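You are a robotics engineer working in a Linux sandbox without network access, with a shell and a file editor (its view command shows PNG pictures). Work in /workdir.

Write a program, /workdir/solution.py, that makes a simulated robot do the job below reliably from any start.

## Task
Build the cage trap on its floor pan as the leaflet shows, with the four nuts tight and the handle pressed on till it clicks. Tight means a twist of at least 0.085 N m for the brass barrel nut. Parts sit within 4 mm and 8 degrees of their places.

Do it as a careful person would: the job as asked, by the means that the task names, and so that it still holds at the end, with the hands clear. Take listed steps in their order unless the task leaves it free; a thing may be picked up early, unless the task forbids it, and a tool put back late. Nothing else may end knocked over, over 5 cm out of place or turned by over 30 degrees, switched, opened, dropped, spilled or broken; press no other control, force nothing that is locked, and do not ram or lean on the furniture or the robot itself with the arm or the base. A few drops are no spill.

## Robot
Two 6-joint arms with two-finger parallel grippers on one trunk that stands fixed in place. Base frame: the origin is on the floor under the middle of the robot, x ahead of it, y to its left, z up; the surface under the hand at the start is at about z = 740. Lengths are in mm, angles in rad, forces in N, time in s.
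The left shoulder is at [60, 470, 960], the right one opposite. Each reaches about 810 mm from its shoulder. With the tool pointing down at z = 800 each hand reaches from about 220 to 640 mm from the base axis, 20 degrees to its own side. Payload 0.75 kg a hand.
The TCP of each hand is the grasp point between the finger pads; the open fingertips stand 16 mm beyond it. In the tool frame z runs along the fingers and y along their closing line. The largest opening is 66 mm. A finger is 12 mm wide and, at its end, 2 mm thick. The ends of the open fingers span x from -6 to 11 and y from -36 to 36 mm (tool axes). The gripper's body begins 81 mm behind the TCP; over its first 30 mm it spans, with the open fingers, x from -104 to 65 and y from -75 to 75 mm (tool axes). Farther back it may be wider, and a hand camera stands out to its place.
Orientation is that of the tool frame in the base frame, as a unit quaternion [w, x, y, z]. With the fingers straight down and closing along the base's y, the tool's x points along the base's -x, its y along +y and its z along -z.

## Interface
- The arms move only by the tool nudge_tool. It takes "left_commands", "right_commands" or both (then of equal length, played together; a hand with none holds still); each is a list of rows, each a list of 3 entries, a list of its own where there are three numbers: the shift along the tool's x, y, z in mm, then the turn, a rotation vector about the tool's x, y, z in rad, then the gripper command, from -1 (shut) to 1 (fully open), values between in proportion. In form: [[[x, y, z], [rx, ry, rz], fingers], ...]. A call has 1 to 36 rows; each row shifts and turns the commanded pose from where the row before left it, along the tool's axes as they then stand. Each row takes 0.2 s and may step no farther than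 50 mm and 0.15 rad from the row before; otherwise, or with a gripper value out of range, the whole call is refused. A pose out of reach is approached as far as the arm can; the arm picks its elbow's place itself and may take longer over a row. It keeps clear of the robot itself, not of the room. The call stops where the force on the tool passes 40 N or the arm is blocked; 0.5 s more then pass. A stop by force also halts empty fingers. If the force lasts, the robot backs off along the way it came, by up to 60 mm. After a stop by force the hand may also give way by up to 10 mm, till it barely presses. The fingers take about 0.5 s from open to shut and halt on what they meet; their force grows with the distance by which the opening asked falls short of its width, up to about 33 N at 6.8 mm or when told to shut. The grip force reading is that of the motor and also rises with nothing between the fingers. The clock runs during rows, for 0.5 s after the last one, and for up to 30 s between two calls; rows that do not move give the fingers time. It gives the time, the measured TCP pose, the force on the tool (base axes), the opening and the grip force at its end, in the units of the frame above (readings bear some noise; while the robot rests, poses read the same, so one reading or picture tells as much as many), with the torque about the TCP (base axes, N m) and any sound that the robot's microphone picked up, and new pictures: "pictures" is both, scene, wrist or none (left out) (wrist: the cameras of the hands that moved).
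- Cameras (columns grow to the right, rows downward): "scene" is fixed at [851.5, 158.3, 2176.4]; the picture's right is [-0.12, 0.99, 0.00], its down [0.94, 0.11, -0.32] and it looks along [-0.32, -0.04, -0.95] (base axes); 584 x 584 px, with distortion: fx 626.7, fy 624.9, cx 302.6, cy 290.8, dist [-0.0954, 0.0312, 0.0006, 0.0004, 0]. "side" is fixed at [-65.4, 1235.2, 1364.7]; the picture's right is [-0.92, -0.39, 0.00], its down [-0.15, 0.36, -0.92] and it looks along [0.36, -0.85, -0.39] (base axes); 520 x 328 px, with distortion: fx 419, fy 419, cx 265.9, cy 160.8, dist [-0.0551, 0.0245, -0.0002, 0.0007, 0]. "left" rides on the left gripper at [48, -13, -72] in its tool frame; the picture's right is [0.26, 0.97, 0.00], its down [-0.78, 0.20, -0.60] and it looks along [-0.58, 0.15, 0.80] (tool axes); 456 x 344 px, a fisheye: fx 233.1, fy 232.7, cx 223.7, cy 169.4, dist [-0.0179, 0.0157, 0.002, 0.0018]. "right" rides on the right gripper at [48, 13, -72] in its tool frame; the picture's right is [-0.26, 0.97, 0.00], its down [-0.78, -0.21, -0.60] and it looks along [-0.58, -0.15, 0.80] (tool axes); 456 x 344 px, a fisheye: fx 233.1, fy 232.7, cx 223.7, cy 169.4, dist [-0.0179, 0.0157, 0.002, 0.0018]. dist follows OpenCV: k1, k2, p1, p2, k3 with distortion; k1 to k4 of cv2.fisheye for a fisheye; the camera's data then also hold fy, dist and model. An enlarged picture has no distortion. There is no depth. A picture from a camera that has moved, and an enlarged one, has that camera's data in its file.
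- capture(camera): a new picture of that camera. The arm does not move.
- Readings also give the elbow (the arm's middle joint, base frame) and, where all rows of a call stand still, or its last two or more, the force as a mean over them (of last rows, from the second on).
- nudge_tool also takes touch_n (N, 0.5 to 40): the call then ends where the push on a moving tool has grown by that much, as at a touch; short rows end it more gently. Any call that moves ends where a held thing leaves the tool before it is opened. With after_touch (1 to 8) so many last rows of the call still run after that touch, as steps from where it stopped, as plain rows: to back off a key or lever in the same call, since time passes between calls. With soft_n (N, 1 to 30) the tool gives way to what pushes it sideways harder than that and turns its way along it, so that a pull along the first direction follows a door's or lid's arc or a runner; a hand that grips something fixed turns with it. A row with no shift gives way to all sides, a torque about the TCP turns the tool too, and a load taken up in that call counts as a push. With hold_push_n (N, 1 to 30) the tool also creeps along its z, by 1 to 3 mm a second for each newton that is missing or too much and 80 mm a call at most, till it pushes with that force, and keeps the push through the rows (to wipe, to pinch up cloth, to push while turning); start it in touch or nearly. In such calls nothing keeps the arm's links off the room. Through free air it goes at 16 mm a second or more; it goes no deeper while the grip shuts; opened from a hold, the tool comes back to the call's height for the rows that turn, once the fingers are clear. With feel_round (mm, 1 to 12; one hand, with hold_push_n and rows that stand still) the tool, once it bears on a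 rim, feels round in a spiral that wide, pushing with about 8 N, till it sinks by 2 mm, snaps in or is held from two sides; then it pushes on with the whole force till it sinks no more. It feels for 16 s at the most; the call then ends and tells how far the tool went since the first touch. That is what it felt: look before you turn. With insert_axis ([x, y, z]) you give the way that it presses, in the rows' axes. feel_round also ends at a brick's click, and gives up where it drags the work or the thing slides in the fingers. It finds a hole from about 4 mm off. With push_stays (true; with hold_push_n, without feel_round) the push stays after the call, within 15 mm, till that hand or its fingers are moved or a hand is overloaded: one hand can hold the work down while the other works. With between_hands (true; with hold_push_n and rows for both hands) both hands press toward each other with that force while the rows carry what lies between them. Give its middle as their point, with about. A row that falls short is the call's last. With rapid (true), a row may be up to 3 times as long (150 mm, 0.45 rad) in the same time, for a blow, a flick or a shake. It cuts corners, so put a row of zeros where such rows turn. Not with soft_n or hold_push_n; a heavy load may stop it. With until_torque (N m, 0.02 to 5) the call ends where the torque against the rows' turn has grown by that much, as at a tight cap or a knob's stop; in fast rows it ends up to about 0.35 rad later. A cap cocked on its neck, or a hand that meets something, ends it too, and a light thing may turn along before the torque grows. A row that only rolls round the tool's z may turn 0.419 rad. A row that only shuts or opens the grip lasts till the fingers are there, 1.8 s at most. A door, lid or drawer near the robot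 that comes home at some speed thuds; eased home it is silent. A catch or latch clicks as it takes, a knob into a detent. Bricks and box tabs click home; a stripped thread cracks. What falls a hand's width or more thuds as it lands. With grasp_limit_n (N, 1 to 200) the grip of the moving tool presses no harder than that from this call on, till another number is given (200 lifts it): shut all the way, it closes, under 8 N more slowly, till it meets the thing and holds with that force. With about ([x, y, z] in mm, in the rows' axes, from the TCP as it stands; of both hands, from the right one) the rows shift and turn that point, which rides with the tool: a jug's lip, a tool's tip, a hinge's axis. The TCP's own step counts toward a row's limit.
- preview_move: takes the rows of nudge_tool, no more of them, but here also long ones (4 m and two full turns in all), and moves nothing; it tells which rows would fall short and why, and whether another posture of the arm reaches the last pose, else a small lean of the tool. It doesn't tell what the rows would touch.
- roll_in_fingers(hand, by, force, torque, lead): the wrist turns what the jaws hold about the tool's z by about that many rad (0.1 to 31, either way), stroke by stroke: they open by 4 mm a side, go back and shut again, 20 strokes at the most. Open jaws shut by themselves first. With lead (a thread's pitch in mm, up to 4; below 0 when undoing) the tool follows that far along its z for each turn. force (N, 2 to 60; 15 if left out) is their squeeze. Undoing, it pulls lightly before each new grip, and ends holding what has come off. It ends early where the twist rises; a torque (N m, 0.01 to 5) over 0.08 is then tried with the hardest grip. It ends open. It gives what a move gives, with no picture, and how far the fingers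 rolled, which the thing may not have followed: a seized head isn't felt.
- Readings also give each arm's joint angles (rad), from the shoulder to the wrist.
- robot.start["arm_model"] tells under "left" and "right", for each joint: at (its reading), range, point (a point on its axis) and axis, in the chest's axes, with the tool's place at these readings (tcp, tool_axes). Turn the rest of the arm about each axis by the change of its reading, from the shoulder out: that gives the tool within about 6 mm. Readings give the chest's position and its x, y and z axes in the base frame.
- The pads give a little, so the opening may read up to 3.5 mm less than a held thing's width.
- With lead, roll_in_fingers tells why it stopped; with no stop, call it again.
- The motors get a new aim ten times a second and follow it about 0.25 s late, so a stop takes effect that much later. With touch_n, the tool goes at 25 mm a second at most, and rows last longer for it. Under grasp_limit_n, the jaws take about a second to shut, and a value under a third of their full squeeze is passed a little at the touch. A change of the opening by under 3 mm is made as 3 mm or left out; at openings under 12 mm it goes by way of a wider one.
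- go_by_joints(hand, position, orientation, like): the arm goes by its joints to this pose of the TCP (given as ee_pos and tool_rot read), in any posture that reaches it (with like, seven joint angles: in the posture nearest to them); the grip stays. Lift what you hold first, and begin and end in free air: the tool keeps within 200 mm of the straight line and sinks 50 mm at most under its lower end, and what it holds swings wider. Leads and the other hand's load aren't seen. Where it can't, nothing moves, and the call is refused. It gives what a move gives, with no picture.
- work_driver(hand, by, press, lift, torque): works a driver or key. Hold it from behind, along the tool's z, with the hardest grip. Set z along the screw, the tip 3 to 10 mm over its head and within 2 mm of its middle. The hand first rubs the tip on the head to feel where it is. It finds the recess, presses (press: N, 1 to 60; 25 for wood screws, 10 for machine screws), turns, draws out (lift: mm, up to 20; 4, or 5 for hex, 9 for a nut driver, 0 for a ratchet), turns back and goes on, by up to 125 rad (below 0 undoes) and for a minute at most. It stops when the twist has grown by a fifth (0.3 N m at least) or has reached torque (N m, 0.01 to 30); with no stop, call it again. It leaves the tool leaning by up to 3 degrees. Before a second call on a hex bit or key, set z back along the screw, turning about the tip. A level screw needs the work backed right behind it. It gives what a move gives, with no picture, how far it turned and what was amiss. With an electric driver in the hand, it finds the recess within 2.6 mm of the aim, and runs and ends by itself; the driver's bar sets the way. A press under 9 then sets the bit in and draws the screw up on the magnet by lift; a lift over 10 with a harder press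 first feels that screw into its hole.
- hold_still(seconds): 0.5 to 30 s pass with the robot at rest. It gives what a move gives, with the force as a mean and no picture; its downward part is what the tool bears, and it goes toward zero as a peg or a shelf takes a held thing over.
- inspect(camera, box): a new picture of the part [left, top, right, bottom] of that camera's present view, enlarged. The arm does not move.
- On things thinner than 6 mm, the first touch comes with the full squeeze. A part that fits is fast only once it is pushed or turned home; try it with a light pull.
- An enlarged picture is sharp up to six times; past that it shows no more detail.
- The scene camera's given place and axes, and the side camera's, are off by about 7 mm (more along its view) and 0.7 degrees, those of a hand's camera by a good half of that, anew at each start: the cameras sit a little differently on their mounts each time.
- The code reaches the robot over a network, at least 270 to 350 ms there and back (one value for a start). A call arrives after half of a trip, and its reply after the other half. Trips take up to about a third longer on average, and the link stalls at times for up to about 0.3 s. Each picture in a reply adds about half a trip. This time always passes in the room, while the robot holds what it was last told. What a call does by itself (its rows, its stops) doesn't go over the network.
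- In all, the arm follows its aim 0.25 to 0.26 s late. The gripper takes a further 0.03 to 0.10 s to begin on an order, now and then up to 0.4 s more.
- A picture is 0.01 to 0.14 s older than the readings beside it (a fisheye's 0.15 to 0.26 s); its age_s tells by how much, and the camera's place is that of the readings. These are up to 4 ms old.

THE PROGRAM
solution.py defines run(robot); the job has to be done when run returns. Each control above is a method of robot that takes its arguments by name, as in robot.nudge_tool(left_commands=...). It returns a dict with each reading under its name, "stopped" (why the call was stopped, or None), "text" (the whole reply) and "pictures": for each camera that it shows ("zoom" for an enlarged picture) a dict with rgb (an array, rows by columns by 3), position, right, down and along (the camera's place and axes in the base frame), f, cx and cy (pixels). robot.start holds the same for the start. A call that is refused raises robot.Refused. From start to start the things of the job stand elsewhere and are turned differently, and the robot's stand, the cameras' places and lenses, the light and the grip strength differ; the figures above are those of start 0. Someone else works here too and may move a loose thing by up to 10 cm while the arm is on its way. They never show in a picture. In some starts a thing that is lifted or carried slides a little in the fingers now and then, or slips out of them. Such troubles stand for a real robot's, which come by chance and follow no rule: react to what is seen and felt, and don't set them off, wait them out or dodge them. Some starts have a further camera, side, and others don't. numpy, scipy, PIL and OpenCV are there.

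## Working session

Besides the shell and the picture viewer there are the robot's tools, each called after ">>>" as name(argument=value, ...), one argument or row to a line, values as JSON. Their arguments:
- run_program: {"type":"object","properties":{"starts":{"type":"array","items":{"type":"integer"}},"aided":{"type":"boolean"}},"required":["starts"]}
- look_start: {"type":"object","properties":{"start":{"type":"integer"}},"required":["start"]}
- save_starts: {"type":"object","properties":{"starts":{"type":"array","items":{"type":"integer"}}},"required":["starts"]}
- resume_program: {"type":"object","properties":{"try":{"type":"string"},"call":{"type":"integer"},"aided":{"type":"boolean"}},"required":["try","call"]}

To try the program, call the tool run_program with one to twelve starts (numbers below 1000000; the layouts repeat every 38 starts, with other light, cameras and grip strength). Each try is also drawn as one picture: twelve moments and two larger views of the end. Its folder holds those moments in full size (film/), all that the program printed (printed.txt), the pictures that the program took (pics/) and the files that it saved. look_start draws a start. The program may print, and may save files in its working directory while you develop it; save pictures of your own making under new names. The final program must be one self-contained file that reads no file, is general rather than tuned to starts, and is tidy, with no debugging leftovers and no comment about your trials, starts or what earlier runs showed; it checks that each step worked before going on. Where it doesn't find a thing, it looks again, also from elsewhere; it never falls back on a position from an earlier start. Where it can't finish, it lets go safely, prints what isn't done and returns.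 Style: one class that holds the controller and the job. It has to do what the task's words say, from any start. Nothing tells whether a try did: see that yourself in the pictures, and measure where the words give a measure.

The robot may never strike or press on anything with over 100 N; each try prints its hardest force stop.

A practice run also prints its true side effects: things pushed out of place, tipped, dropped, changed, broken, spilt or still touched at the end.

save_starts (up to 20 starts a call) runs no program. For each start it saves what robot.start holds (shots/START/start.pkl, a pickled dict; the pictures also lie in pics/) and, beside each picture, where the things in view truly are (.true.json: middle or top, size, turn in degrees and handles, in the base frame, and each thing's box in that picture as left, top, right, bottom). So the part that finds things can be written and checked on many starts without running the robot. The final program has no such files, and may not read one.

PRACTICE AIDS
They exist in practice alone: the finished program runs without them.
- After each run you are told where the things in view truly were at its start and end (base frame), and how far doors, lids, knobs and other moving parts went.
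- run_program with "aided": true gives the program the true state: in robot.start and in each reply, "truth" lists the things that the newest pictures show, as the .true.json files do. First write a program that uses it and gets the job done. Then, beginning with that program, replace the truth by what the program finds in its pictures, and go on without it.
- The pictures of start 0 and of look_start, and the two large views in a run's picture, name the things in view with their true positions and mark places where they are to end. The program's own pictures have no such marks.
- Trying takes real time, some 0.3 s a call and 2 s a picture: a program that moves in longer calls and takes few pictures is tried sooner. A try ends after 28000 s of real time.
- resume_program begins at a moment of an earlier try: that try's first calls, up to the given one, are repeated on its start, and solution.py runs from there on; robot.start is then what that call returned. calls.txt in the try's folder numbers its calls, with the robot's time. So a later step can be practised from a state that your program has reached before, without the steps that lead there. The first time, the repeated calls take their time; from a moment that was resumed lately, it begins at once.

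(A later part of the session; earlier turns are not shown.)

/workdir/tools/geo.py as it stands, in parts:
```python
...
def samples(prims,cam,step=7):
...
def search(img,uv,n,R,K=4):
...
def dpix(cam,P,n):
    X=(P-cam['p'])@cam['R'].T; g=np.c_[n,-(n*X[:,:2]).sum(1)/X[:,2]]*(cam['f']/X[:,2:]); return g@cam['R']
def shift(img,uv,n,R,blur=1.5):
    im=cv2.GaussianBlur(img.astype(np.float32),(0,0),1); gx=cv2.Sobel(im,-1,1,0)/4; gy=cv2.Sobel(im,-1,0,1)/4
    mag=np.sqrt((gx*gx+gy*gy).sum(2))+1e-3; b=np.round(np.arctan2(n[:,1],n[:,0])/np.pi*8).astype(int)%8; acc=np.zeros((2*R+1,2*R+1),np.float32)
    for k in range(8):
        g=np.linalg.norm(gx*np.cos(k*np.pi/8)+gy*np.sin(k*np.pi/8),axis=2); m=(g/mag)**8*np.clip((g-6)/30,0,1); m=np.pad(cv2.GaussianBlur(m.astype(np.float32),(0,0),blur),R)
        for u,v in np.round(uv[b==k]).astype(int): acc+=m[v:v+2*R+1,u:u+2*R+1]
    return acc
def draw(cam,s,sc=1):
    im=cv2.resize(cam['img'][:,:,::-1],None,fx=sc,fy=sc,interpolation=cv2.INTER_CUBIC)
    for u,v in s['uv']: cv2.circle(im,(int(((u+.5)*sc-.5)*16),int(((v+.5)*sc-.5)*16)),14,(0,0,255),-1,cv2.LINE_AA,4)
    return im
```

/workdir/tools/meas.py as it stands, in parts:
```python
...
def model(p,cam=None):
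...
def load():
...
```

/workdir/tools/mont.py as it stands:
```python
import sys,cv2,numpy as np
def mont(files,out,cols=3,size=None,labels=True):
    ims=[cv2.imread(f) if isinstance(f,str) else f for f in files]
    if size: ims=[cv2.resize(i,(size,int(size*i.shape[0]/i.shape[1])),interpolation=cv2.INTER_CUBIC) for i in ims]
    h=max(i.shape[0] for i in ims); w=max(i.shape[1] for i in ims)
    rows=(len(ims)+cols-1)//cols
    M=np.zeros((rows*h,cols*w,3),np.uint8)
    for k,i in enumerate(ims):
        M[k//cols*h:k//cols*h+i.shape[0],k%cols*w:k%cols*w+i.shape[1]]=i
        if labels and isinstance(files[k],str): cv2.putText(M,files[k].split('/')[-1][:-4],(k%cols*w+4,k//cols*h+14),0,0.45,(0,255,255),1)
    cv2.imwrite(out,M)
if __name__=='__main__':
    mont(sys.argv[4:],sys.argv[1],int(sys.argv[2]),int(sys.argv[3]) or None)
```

View /workdir/v/a.png

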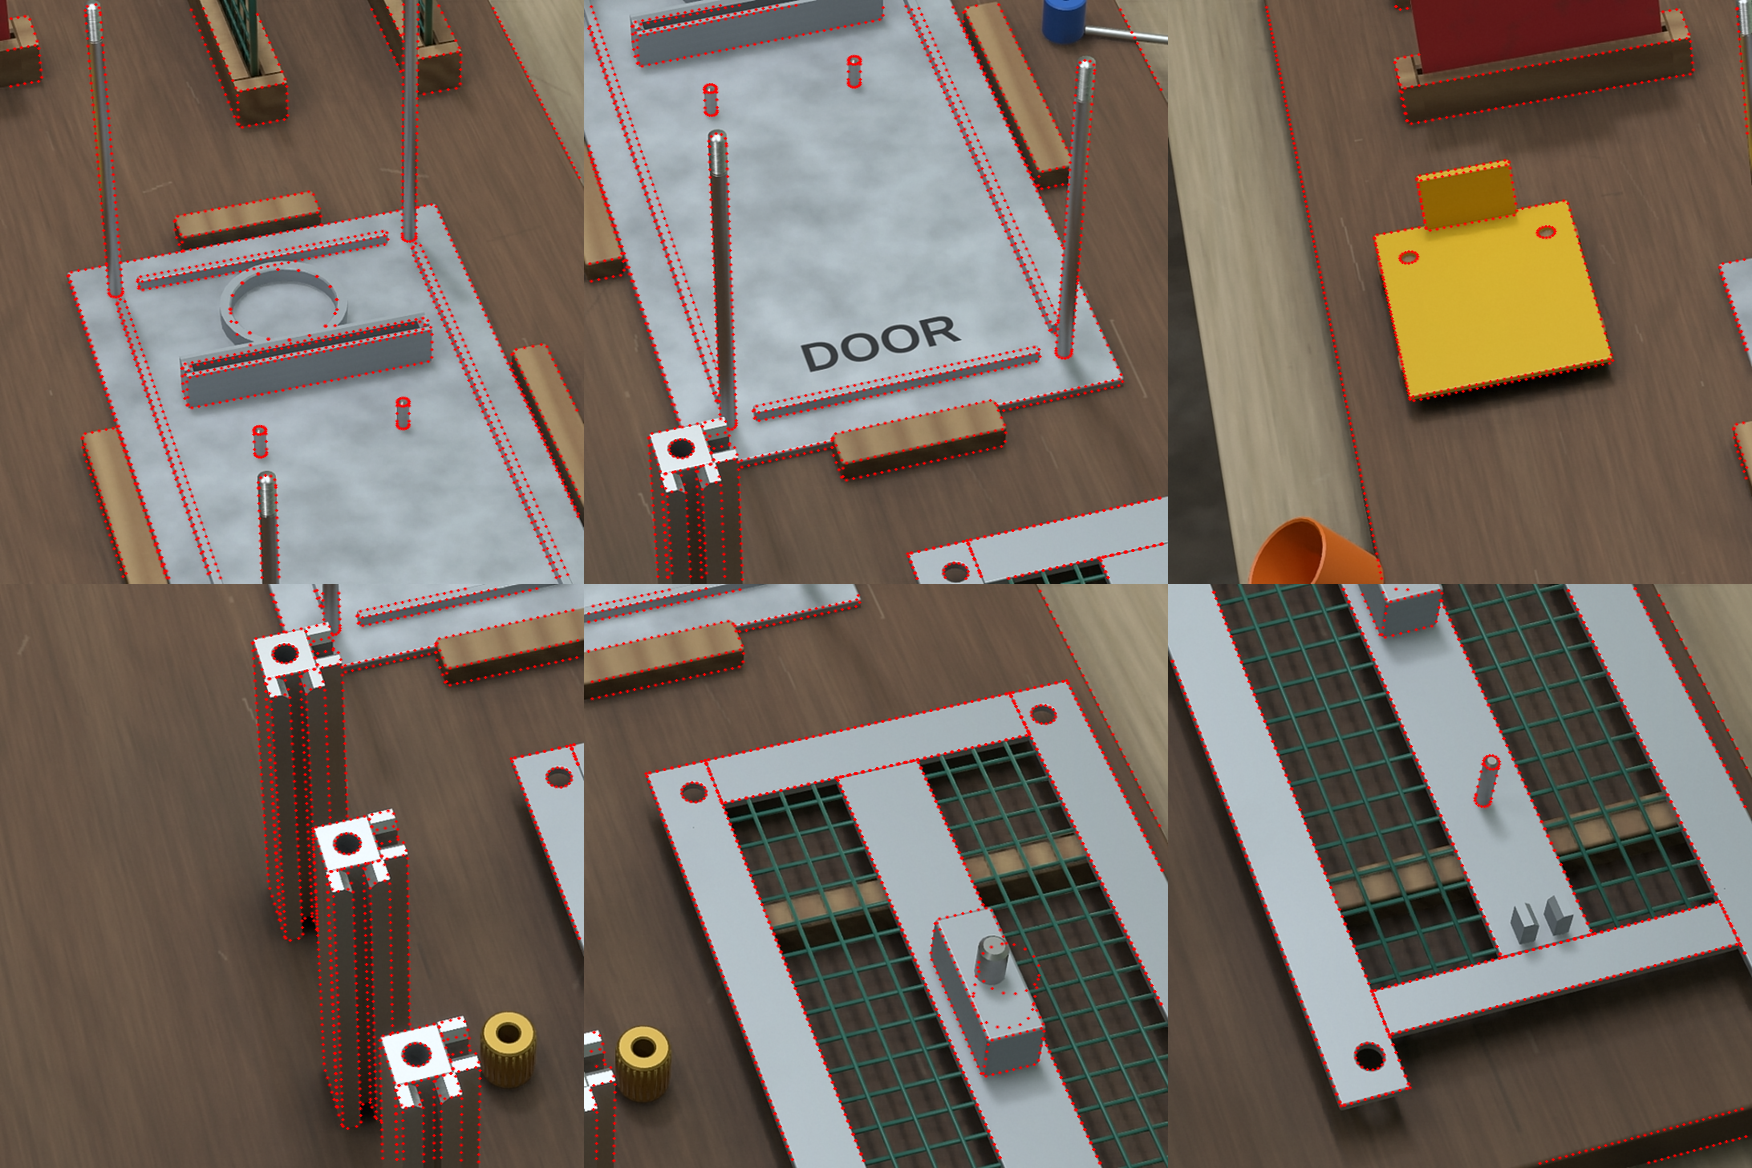

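```bash
cd /workdir
cat > tools/kin.py <<'E'
import numpy as np
from scipy.spatial.transform import Rotation as Rot
SH={'left':np.array([60,470,960.]),'right':np.array([60,-470,960.])}
SG={'left':np.array([-1,1,1,-1,1,-1.]),'right':np.ones(6)}
L1=np.hypot(59.55,300);BEND=np.arctan2(59.55,300);L2=300;L3=199.7
def rz(a): c,s=np.cos(a),np.sin(a); return np.array([[c,-s,0],[s,c,0],[0,0,1]])
def ry(a): c,s=np.cos(a),np.sin(a); return np.array([[c,0,s],[0,1,0],[-s,0,c]])
def fk(h,q,full=False):
    R0=rz(q[0]); E=SH[h]+R0@ry(q[1]+BEND)[:,2]*L1; R2=R0@ry(q[1]+q[2]); W=E+R2[:,2]*L2; R3=R2@rz(q[3]); R=R3@ry(q[4])@rz(q[5])
    T=np.eye(4);T[:3,:3]=R;T[:3,3]=W+L3*R[:,2]
    if full: return T,np.array([SH[h],SH[h],E,W,W,W]),np.array([[0,0,1],R0[:,1],R0[:,1],R2[:,2],R3[:,1],R[:,2]])
    return T
def jac(h,q):
    T,P,A=fk(h,q,True); return np.r_[np.cross(A,T[:3,3]-P).T,A.T]
def ik(h,T):
    W=T[:3,3]-L3*T[:3,2]-SH[h]; r=np.hypot(*W[:2]); d=np.linalg.norm(W); c=(d*d-L1*L1-L2*L2)/(2*L1*L2)
    if c>1: return None
    e=np.arccos(c); q0=np.arctan2(W[1],W[0]); q1=np.arctan2(r,W[2])-np.arctan2(L2*np.sin(e),L1+L2*c)-BEND; q2=e+BEND
    M=(rz(q0)@ry(q1+q2)).T@T[:3,:3]
    return np.array([q0,q1,q2,np.arctan2(M[1,2],M[0,2]),np.arccos(M[2,2]),np.arctan2(M[2,1],-M[2,0])])
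def diff(A,B): return np.r_[B[:3,3]-A[:3,3],Rot.from_matrix(B[:3,:3]@A[:3,:3].T).as_rotvec()]
def readT(h,r):
    T=np.eye(4);T[:3,3]=r[h+'_ee_pos'];T[:3,:3]=Rot.from_quat(r[h+'_tool_rot'],scalar_first=True).as_matrix();return T
def readq0(h,r): return np.array(r[h+'_joint angles'])[[0,1,3,4,5,6]]*SG[h]
def readq(h,r):
    q=readq0(h,r); w=np.array([1/.06]*3+[1/.0006]*3); J=jac(h,q)*w[:,None]
    return q+np.linalg.solve(J.T@J+np.eye(6)/.0006**2,J.T@(diff(fk(h,q),readT(h,r))*w))
def pose(p,az,tilt,roll):
    T=np.eye(4);T[:3,3]=p;T[:3,:3]=rz(az)@ry(np.pi-tilt)@rz(roll);return T
def rows(h,qa,qb,g,mm=45,rad=.14):
    n=1
    while True:
        Ts=[fk(h,qa+(qb-qa)*k/n) for k in range(n+1)]; D=[np.linalg.inv(a)@b for a,b in zip(Ts,Ts[1:])]
        R=[[d[:3,3].tolist(),Rot.from_matrix(d[:3,:3]).as_rotvec().tolist(),g] for d in D]
        if all(np.linalg.norm(r[0])<mm and np.linalg.norm(r[1])<rad for r in R): return R
        n+=1
E
cat > solution.py <<'E'
import sys,time,pickle; sys.path.insert(0,'/workdir/tools')
from kin import *
def run(robot):
    t0=time.time(); tr=robot.start['truth']; things=tr if isinstance(tr,list) else tr['things']
    roof=[t for t in things if 'roof' in t['name']][0]['centre']; K=np.array([roof[0]-45,roof[1]+300,758.])
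    rng=np.random.default_rng(int(K[0]+K[1])); log=[]; cmd={}
    park={'left':pose([230,690,1050],.9,0,0),'right':pose([230,-690,1050],-.9,0,0)}
    for h in park:
        T=park[h]; r=robot.go_by_joints(hand=h,position=T[:3,3].tolist(),orientation=Rot.from_matrix(T[:3,:3]).as_quat(scalar_first=True).tolist()); cmd[h]=ik(h,T)
    def go(h,q,g,pic=True):
        R=rows(h,cmd[h],q,g)+[[[0,0,0],[0,0,0],g]]
        for i in range(0,len(R),36):
            r=robot.nudge_tool(**{h+'_commands':R[i:i+36]})
            if r['stopped']: print('stopped',r['stopped']); raise RuntimeError
        e=dict(h=h,cmd=q,prev=cmd[h],r=r,n=len(R)); cmd[h]=q
        if pic: e['pic']=robot.inspect(camera=h,box=[104,0,344,200])['pictures']['zoom']
        log.append(e)
    try:
      for h in park:
        s=1 if h=='left' else -1
        for k in range(16):
            while True:
                p=K+[rng.uniform(-180,40),s*rng.uniform(-100,300),rng.uniform(205,260)]; d=p-SH[h]
                T=pose(p,np.arctan2(d[1],d[0])+rng.uniform(-1,1),rng.uniform(-.1,1),rng.uniform(-2.6,2.6)); q=ik(h,T)
                if q is None or q[2]<.5 or not .35<q[4]<2 or abs(q[5])>2.9 or q[1]>1.15: continue
                c=T[:3,3]+T[:3,:3]@[48,-13*s,-72]; a=T[:3,:3]@[-.33,.08*s,.94]
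                if a[2]>-.4: continue
                g=c+a*(770-c[2])/a[2]-K
                if not(-130<g[0]<50 and abs(g[1])<280): continue
                if min(fk(h,cmd[h]+(q-cmd[h])*f)[2,3] for f in np.linspace(0,1,12))>955: break
            gr=[1,0,.5][k%3]; go(h,q,gr)
            dq=rng.choice([-1,1],6)*np.array([.03,.04,.04,.07,.07,.07]); go(h,q+dq,gr,False); go(h,q,gr)
        q=cmd[h].copy(); q[1]-=.3; go(h,q,1,False); go(h,ik(h,park[h]),1,False)
    finally:
        pickle.dump(dict(K=K,log=log,model=robot.start['arm_model']),open('cal.pkl','wb')); print(time.time()-t0)
E
```

```text
(no output)
```

>>> run_program(
  starts=[0,6,9,13],
  aided=true,
)

```text
start 0: the program ran to its end; ended at 265 s after 168 calls; force stops 0; side effects: none; picture: runs/006_start0/film.png
truly, at the start (base frame, mm): yellow treadle middle [325.0, 182.0, 778.0], turned -90.0 degrees; orange bait cup middle [330.0, 31.0, 771.0], turned 30.0 degrees; grooved corner post middle [388.0, -143.0, 810.0], turned -90.0 degrees; grooved corner post middle [388.0, -205.0, 810.0], turned -90.0 degrees; grooved corner post middle [388.0, -267.0, 810.0], turned -90.0 degrees; grooved corner post middle [388.0, -329.0, 810.0], turned -90.0 degrees; long green side panel middle [555.0, 360.0, 808.0], turned -90.0 degrees; long green side panel middle [490.0, 360.0, 808.0], turned -90.0 degrees; green end panel middle [365.0, 445.0, 808.0], turned 0.0 degrees; low grey bait guard middle [365.0, 375.0, 789.0], turned 0.0 degrees; red drop shutter middle [365.0, 302.0, 825.0], turned 0.0 degrees; trap roof middle [515.0, -240.0, 786.0], turned -90.0 degrees; blue trigger lever middle [599.0, 102.0, 748.0], turned -88.0 degrees; brass barrel nut middle [273.0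, -188.0, 766.0], turned 21.0 degrees; brass barrel nut middle [330.0, -280.0, 766.0], turned 32.0 degrees; brass barrel nut middle [424.0, -306.0, 766.0], turned -177.0 degrees
truly, at the end (base frame, mm): yellow treadle middle [325.0, 182.0, 778.0], turned -90.0 degrees; orange bait cup middle [330.0, 31.0, 771.0], turned 30.0 degrees; grooved corner post middle [388.0, -143.0, 810.0], turned -90.0 degrees; grooved corner post middle [388.0, -205.0, 810.0], turned -90.0 degrees; grooved corner post middle [388.0, -267.0, 810.0], turned -90.0 degrees; grooved corner post middle [388.0, -329.0, 810.0], turned -90.0 degrees; long green side panel middle [555.0, 360.0, 808.0], turned -90.0 degrees; long green side panel middle [490.0, 360.0, 808.0], turned -90.0 degrees; green end panel middle [365.0, 445.0, 808.0], turned 0.0 degrees; low grey bait guard middle [365.0, 375.0, 789.0], turned 0.0 degrees; red drop shutter middle [365.0, 302.0, 825.0], turned 0.0 degrees; trap roof middle [515.0, -240.0, 786.0], turned -90.0 degrees; blue trigger lever middle [599.0, 102.0, 748.0], turned -88.0 degrees; brass barrel nut middle [273.0, -188.0, 766.0], turned 21.0 degrees; brass barrel nut middle [330.0, -280.0, 766.0], turned 32.0 degrees; brass barrel nut middle [424.0, -306.0, 766.0], turned -177.0 degrees
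331.4669463634491

start 6: the program ran to its end; ended at 249 s after 167 calls; force stops 0; side effects: none; picture: runs/006_start6/film.png
truly, at the start (base frame, mm): yellow treadle middle [375.0, 182.0, 778.0], turned -90.0 degrees; orange bait cup middle [329.0, 26.0, 771.0], turned 85.0 degrees; grooved corner post middle [438.0, -143.0, 810.0], turned -90.0 degrees; grooved corner post middle [438.0, -205.0, 810.0], turned -90.0 degrees; grooved corner post middle [438.0, -267.0, 810.0], turned -90.0 degrees; grooved corner post middle [438.0, -329.0, 810.0], turned -90.0 degrees; long green side panel middle [605.0, 360.0, 808.0], turned -90.0 degrees; long green side panel middle [540.0, 360.0, 808.0], turned -90.0 degrees; green end panel middle [415.0, 445.0, 808.0], turned 0.0 degrees; low grey bait guard middle [415.0, 375.0, 789.0], turned 0.0 degrees; red drop shutter middle [415.0, 302.0, 825.0], turned 0.0 degrees; trap roof middle [565.0, -240.0, 786.0], turned -90.0 degrees; blue trigger lever middle [402.0, 74.0, 766.0], turned 39.0 degrees; brass barrel nut middle [343.0, -143.0, 766.0], turned 48.0 degrees; brass barrel nut middle [359.0, -266.0, 766.0], turned 180.0 degrees; brass barrel nut middle [477.0, -350.0, 766.0], turned 14.0 degrees
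truly, at the end (base frame, mm): yellow treadle middle [375.0, 182.0, 778.0], turned -90.0 degrees; orange bait cup middle [329.0, 26.0, 771.0], turned 85.0 degrees; grooved corner post middle [438.0, -143.0, 810.0], turned -90.0 degrees; grooved corner post middle [438.0, -205.0, 810.0], turned -90.0 degrees; grooved corner post middle [438.0, -267.0, 810.0], turned -90.0 degrees; grooved corner post middle [438.0, -329.0, 810.0], turned -90.0 degrees; long green side panel middle [605.0, 360.0, 808.0], turned -90.0 degrees; long green side panel middle [540.0, 360.0, 808.0], turned -90.0 degrees; green end panel middle [415.0, 445.0, 808.0], turned 0.0 degrees; low grey bait guard middle [415.0, 375.0, 789.0], turned 0.0 degrees; red drop shutter middle [415.0, 302.0, 825.0], turned 0.0 degrees; trap roof middle [565.0, -240.0, 786.0], turned -90.0 degrees; blue trigger lever middle [402.0, 74.0, 766.0], turned 39.0 degrees; brass barrel nut middle [343.0, -143.0, 766.0], turned 48.0 degrees; brass barrel nut middle [359.0, -266.0, 766.0], turned 180.0 degrees; brass barrel nut middle [477.0, -350.0, 766.0], turned 14.0 degrees
300.6181254386902

start 9: the program ran to its end; ended at 256 s after 166 calls; force stops 0; side effects: none; picture: runs/006_start9/film.png
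truly, at the start (base frame, mm): yellow treadle middle [375.0, 83.0, 778.0], turned -90.0 degrees; orange bait cup middle [382.0, -258.0, 771.0], turned -104.0 degrees; grooved corner post middle [438.0, -243.0, 810.0], turned -90.0 degrees; grooved corner post middle [438.0, -305.0, 810.0], turned -90.0 degrees; grooved corner post middle [438.0, -367.0, 810.0], turned -90.0 degrees; grooved corner post middle [438.0, -429.0, 810.0], turned -90.0 degrees; long green side panel middle [605.0, 260.0, 808.0], turned -90.0 degrees; long green side panel middle [540.0, 260.0, 808.0], turned -90.0 degrees; green end panel middle [415.0, 345.0, 808.0], turned 0.0 degrees; low grey bait guard middle [415.0, 275.0, 789.0], turned 0.0 degrees; red drop shutter middle [415.0, 202.0, 825.0], turned 0.0 degrees; trap roof middle [565.0, -340.0, 786.0], turned -90.0 degrees; blue trigger lever middle [373.0, -17.0, 766.0], turned -20.0 degrees; brass barrel nut middle [321.0, -332.0, 766.0], turned -61.0 degrees; brass barrel nut middle [359.0, -434.0, 766.0], turned 133.0 degrees; brass barrel nut middle [393.0, -391.0, 766.0], turned -68.0 degrees
truly, at the end (base frame, mm): yellow treadle middle [375.0, 83.0, 778.0], turned -90.0 degrees; orange bait cup middle [382.0, -258.0, 771.0], turned -104.0 degrees; grooved corner post middle [438.0, -243.0, 810.0], turned -90.0 degrees; grooved corner post middle [438.0, -305.0, 810.0], turned -90.0 degrees; grooved corner post middle [438.0, -367.0, 810.0], turned -90.0 degrees; grooved corner post middle [438.0, -429.0, 810.0], turned -90.0 degrees; long green side panel middle [605.0, 260.0, 808.0], turned -90.0 degrees; long green side panel middle [540.0, 260.0, 808.0], turned -90.0 degrees; green end panel middle [415.0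, 345.0, 808.0], turned 0.0 degrees; low grey bait guard middle [415.0, 275.0, 789.0], turned 0.0 degrees; red drop shutter middle [415.0, 202.0, 825.0], turned 0.0 degrees; trap roof middle [565.0, -340.0, 786.0], turned -90.0 degrees; blue trigger lever middle [373.0, -17.0, 766.0], turned -20.0 degrees; brass barrel nut middle [321.0, -332.0, 766.0], turned -61.0 degrees; brass barrel nut middle [359.0, -434.0, 766.0], turned 133.0 degrees; brass barrel nut middle [393.0, -391.0, 766.0], turned -68.0 degrees
300.10797476768494

start 13: the program ran to its end; ended at 257 s after 167 calls; force stops 0; side effects: none; picture: runs/006_start13/film.png
truly, at the start (base frame, mm): yellow treadle middle [425.0, 132.0, 778.0], turned -90.0 degrees; orange bait cup middle [374.0, -134.0, 771.0], turned 84.0 degrees; grooved corner post middle [488.0, -193.0, 810.0], turned -90.0 degrees; grooved corner post middle [488.0, -255.0, 810.0], turned -90.0 degrees; grooved corner post middle [488.0, -317.0, 810.0], turned -90.0 degrees; grooved corner post middle [488.0, -379.0, 810.0], turned -90.0 degrees; long green side panel middle [655.0, 310.0, 808.0], turned -90.0 degrees; long green side panel middle [590.0, 310.0, 808.0], turned -90.0 degrees; green end panel middle [465.0, 395.0, 808.0], turned 0.0 degrees; low grey bait guard middle [465.0, 325.0, 789.0], turned 0.0 degrees; red drop shutter middle [465.0, 252.0, 825.0], turned 0.0 degrees; trap roof middle [615.0, -290.0, 786.0], turned -90.0 degrees; blue trigger lever middle [430.0, -27.0, 766.0], turned 88.0 degrees; brass barrel nut middle [512.0, -151.0, 766.0], turned -177.0 degrees; brass barrel nut middle [480.0, -411.0, 766.0], turned -110.0 degrees; brass barrel nut middle [449.0, -325.0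, 766.0], turned -78.0 degrees
truly, at the end (base frame, mm): yellow treadle middle [425.0, 132.0, 778.0], turned -90.0 degrees; orange bait cup middle [374.0, -134.0, 771.0], turned 84.0 degrees; grooved corner post middle [488.0, -193.0, 810.0], turned -90.0 degrees; grooved corner post middle [488.0, -255.0, 810.0], turned -90.0 degrees; grooved corner post middle [488.0, -317.0, 810.0], turned -90.0 degrees; grooved corner post middle [488.0, -379.0, 810.0], turned -90.0 degrees; long green side panel middle [655.0, 310.0, 808.0], turned -90.0 degrees; long green side panel middle [590.0, 310.0, 808.0], turned -90.0 degrees; green end panel middle [465.0, 395.0, 808.0], turned 0.0 degrees; low grey bait guard middle [465.0, 325.0, 789.0], turned 0.0 degrees; red drop shutter middle [465.0, 252.0, 825.0], turned 0.0 degrees; trap roof middle [615.0, -290.0, 786.0], turned -90.0 degrees; blue trigger lever middle [430.0, -27.0, 766.0], turned 88.0 degrees; brass barrel nut middle [512.0, -151.0, 766.0], turned -177.0 degrees; brass barrel nut middle [480.0, -411.0, 766.0], turned -110.0 degrees; brass barrel nut middle [449.0, -325.0, 766.0], turned -78.0 degrees
303.4462616443634
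```

```bash
cd /workdir; cat > tools/calfit.py <<'E'
import sys; sys.path.insert(0,'tools')
from meas import *
import kin
def kitmodel():
    p=pickle.load(open('meas.pkl','rb'))[0]
    p.update(px=470,py=60,sy=52,shy=5,shx=42,six=39,siy=2.2,stop=17,cro=21,cri=18,ctop=9,sty=20,str=4,stz=44,rfz0=12,rfz1=15,rr=2.5,rtop=122)
    return p
def fitcam(M,c,first=True):
    if first:
        s=samples(M,c,6); acc=shift(c['img'],s['uv'],s['n'],50,3); v,u=np.unravel_index(acc.argmax(),acc.shape); d=np.array([u,v])-50
        m=s['uv'].mean(0); a=np.r_[(m+d-c['c'])/c['f'],1]; b=np.r_[(m-c['c'])/c['f'],1]; a/=np.linalg.norm(a); b/=np.linalg.norm(b)
        c['R']=Rot.from_rotvec(np.cross(b,a)).as_matrix()@c['R']
    for R,sig in ([(16,7),(14,5),(10,3)] if first else [])+[(7,2),(5,1.2),(3,.8),(3,.6)]:
        s=samples(M,c,5); off,w=search(c['img'],s['uv'],s['n'],R); gp=dpix(c,s['P'],s['n']); J=np.c_[-gp,-np.cross(s['P']-c['p'],gp)]; x=np.zeros(6)
        for k in range(10):
            r=off-(J@x)[:,None]; W=w*np.exp(-r*r/2/sig**2); W=W/(W.sum(1,keepdims=True)+0.15); ws=W.sum(1)
            H=np.diag([1/25]*3+[1/.03**2]*3)+J.T@(J*ws[:,None])/sig**2; x=np.linalg.solve(H,J.T@(W*off).sum(1)/sig**2)
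        c['p']=c['p']+x[:3]; c['R']=c['R']@Rot.from_rotvec(x[3:]).as_matrix().T
    return ws.mean(),np.sqrt((W*r*r).sum()/ws.sum()),np.sqrt(np.diag(np.linalg.inv(H)))
if __name__=='__main__':
  M=model(kitmodel())
  for st in sys.argv[1:]:
    g=pickle.load(open(f'runs/006_start{st}/cal.pkl','rb')); o=g['K']-[470,60,758]; ims=[];Q=[]
    for e in g['log']:
        if 'pic' not in e: continue
        v=e['pic']; c=dict(f=v['f'],c=np.array([v['cx'],v['cy']])-.5,img=v['rgb'],p=v['position']-o,R=Rot.from_matrix([v['right'],v['down'],v['along']]).as_matrix())
        q=fitcam(M,c); e['cam']=(c['p']+o,c['R'],q); ims.append(draw(c,samples(M,c))); Q.append(q[0])
    print(st,np.round(Q,2))
    pickle.dump(g,open(f'runs/006_start{st}/cal2.pkl','wb')); mont(ims[::2][:12],f'v/cal{st}.png',4)
E
export OMP_NUM_THREADS=1; (python3 tools/calfit.py 0 6 & python3 tools/calfit.py 9 13; wait)
cat > /tmp/a.py <<'E'
import sys; sys.path.insert(0,'tools')
from kin import *
import pickle
np.set_printoptions(precision=2,suppress=True,linewidth=200)
g=pickle.load(open('runs/006_start0/cal2.pkl','rb'))
for h in SH:
  Ms=[];D=[]
  for e in g['log']:
    if e['h']!=h: continue
    D.append(diff(fk(h,readq0(h,e['r'])),readT(h,e['r'])))
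    if 'pic' not in e: continue
    v=e['pic']; C=np.eye(4); C[:3,:3]=np.array([v['right'],v['down'],v['along']]).T; C[:3,3]=v['position']
    Ms.append(np.linalg.inv(readT(h,e['r']))@C)
  print(h,'fk err',np.mean(D,0),np.std(D,0)); print(np.array2string(np.mean(Ms,0),precision=4))
E
python3 /tmp/a.py
```

```text
9 [0.61 0.61 0.56 0.56 0.7  0.7  0.43 0.45 0.67 0.67 0.32 0.32 0.61 0.61 0.67 0.67 0.43 0.59 0.69 0.65 0.54 0.53 0.54 0.53 0.45 0.45 0.66 0.66 0.56 0.56 0.68
 0.68 0.73 0.73 0.55 0.54 0.63 0.64 0.64 0.65 0.75 0.75 0.62 0.64 0.76 0.76 0.54 0.52 0.75 0.74 0.71 0.71 0.6  0.61 0.74 0.75 0.74 0.75 0.64 0.65 0.72 0.7
 0.66 0.68]
13 [0.28 0.3  0.61 0.25 0.73 0.7  0.65 0.64 0.5  0.49 0.66 0.66 0.69 0.69 0.21 0.23 0.65 0.64 0.71 0.73 0.51 0.54 0.23 0.23 0.7  0.69 0.76 0.75 0.2  0.2  0.25
 0.27 0.55 0.54 0.7  0.69 0.67 0.66 0.73 0.72 0.54 0.56 0.7  0.7  0.65 0.64 0.63 0.63 0.65 0.66 0.59 0.6  0.51 0.48 0.55 0.55 0.55 0.55 0.73 0.73 0.77 0.77
 0.66 0.66]
0 [0.64 0.62 0.6  0.59 0.59 0.57 0.47 0.47 0.63 0.66 0.69 0.7  0.73 0.74 0.59 0.6  0.71 0.67 0.64 0.64 0.68 0.67 0.63 0.62 0.61 0.61 0.59 0.6  0.68 0.69 0.75
 0.74 0.61 0.61 0.72 0.73 0.68 0.67 0.6  0.61 0.33 0.33 0.67 0.67 0.72 0.71 0.58 0.57 0.61 0.61 0.33 0.32 0.53 0.52 0.61 0.62 0.77 0.77 0.66 0.65 0.59 0.59
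 0.7  0.7 ]
6 [0.22 0.22 0.2  0.21 0.29 0.68 0.55 0.55 0.57 0.58 0.33 0.33 0.2  0.21 0.27 0.29 0.64 0.62 0.18 0.19 0.23 0.22 0.67 0.67 0.34 0.4  0.25 0.19 0.61 0.6  0.68
 0.69 0.62 0.61 0.58 0.56 0.6  0.59 0.42 0.42 0.64 0.65 0.51 0.51 0.52 0.53 0.56 0.58 0.57 0.56 0.69 0.69 0.47 0.45 0.72 0.69 0.64 0.64 0.64 0.64 0.6  0.6
 0.71 0.71]
left fk err [ 0.   -0.   -0.07 -0.    0.    0.  ] [0.27 0.29 0.38 0.   0.   0.  ]
[[  0.2575  -0.7757  -0.5762  48.156 ]
 [  0.9663   0.2067   0.1536 -12.7742]
 [ -0.0001  -0.5963   0.8027 -72.3996]
 [  0.       0.       0.       1.    ]]
right fk err [ 0.08  0.01 -0.06  0.    0.   -0.  ] [0.27 0.2  0.34 0.   0.   0.  ]
[[ -0.2547  -0.7758  -0.5773  48.0646]
 [  0.967   -0.2044  -0.152   12.9363]
 [ -0.0001  -0.597    0.8023 -72.2638]
 [  0.       0.       0.       1.    ]]
```

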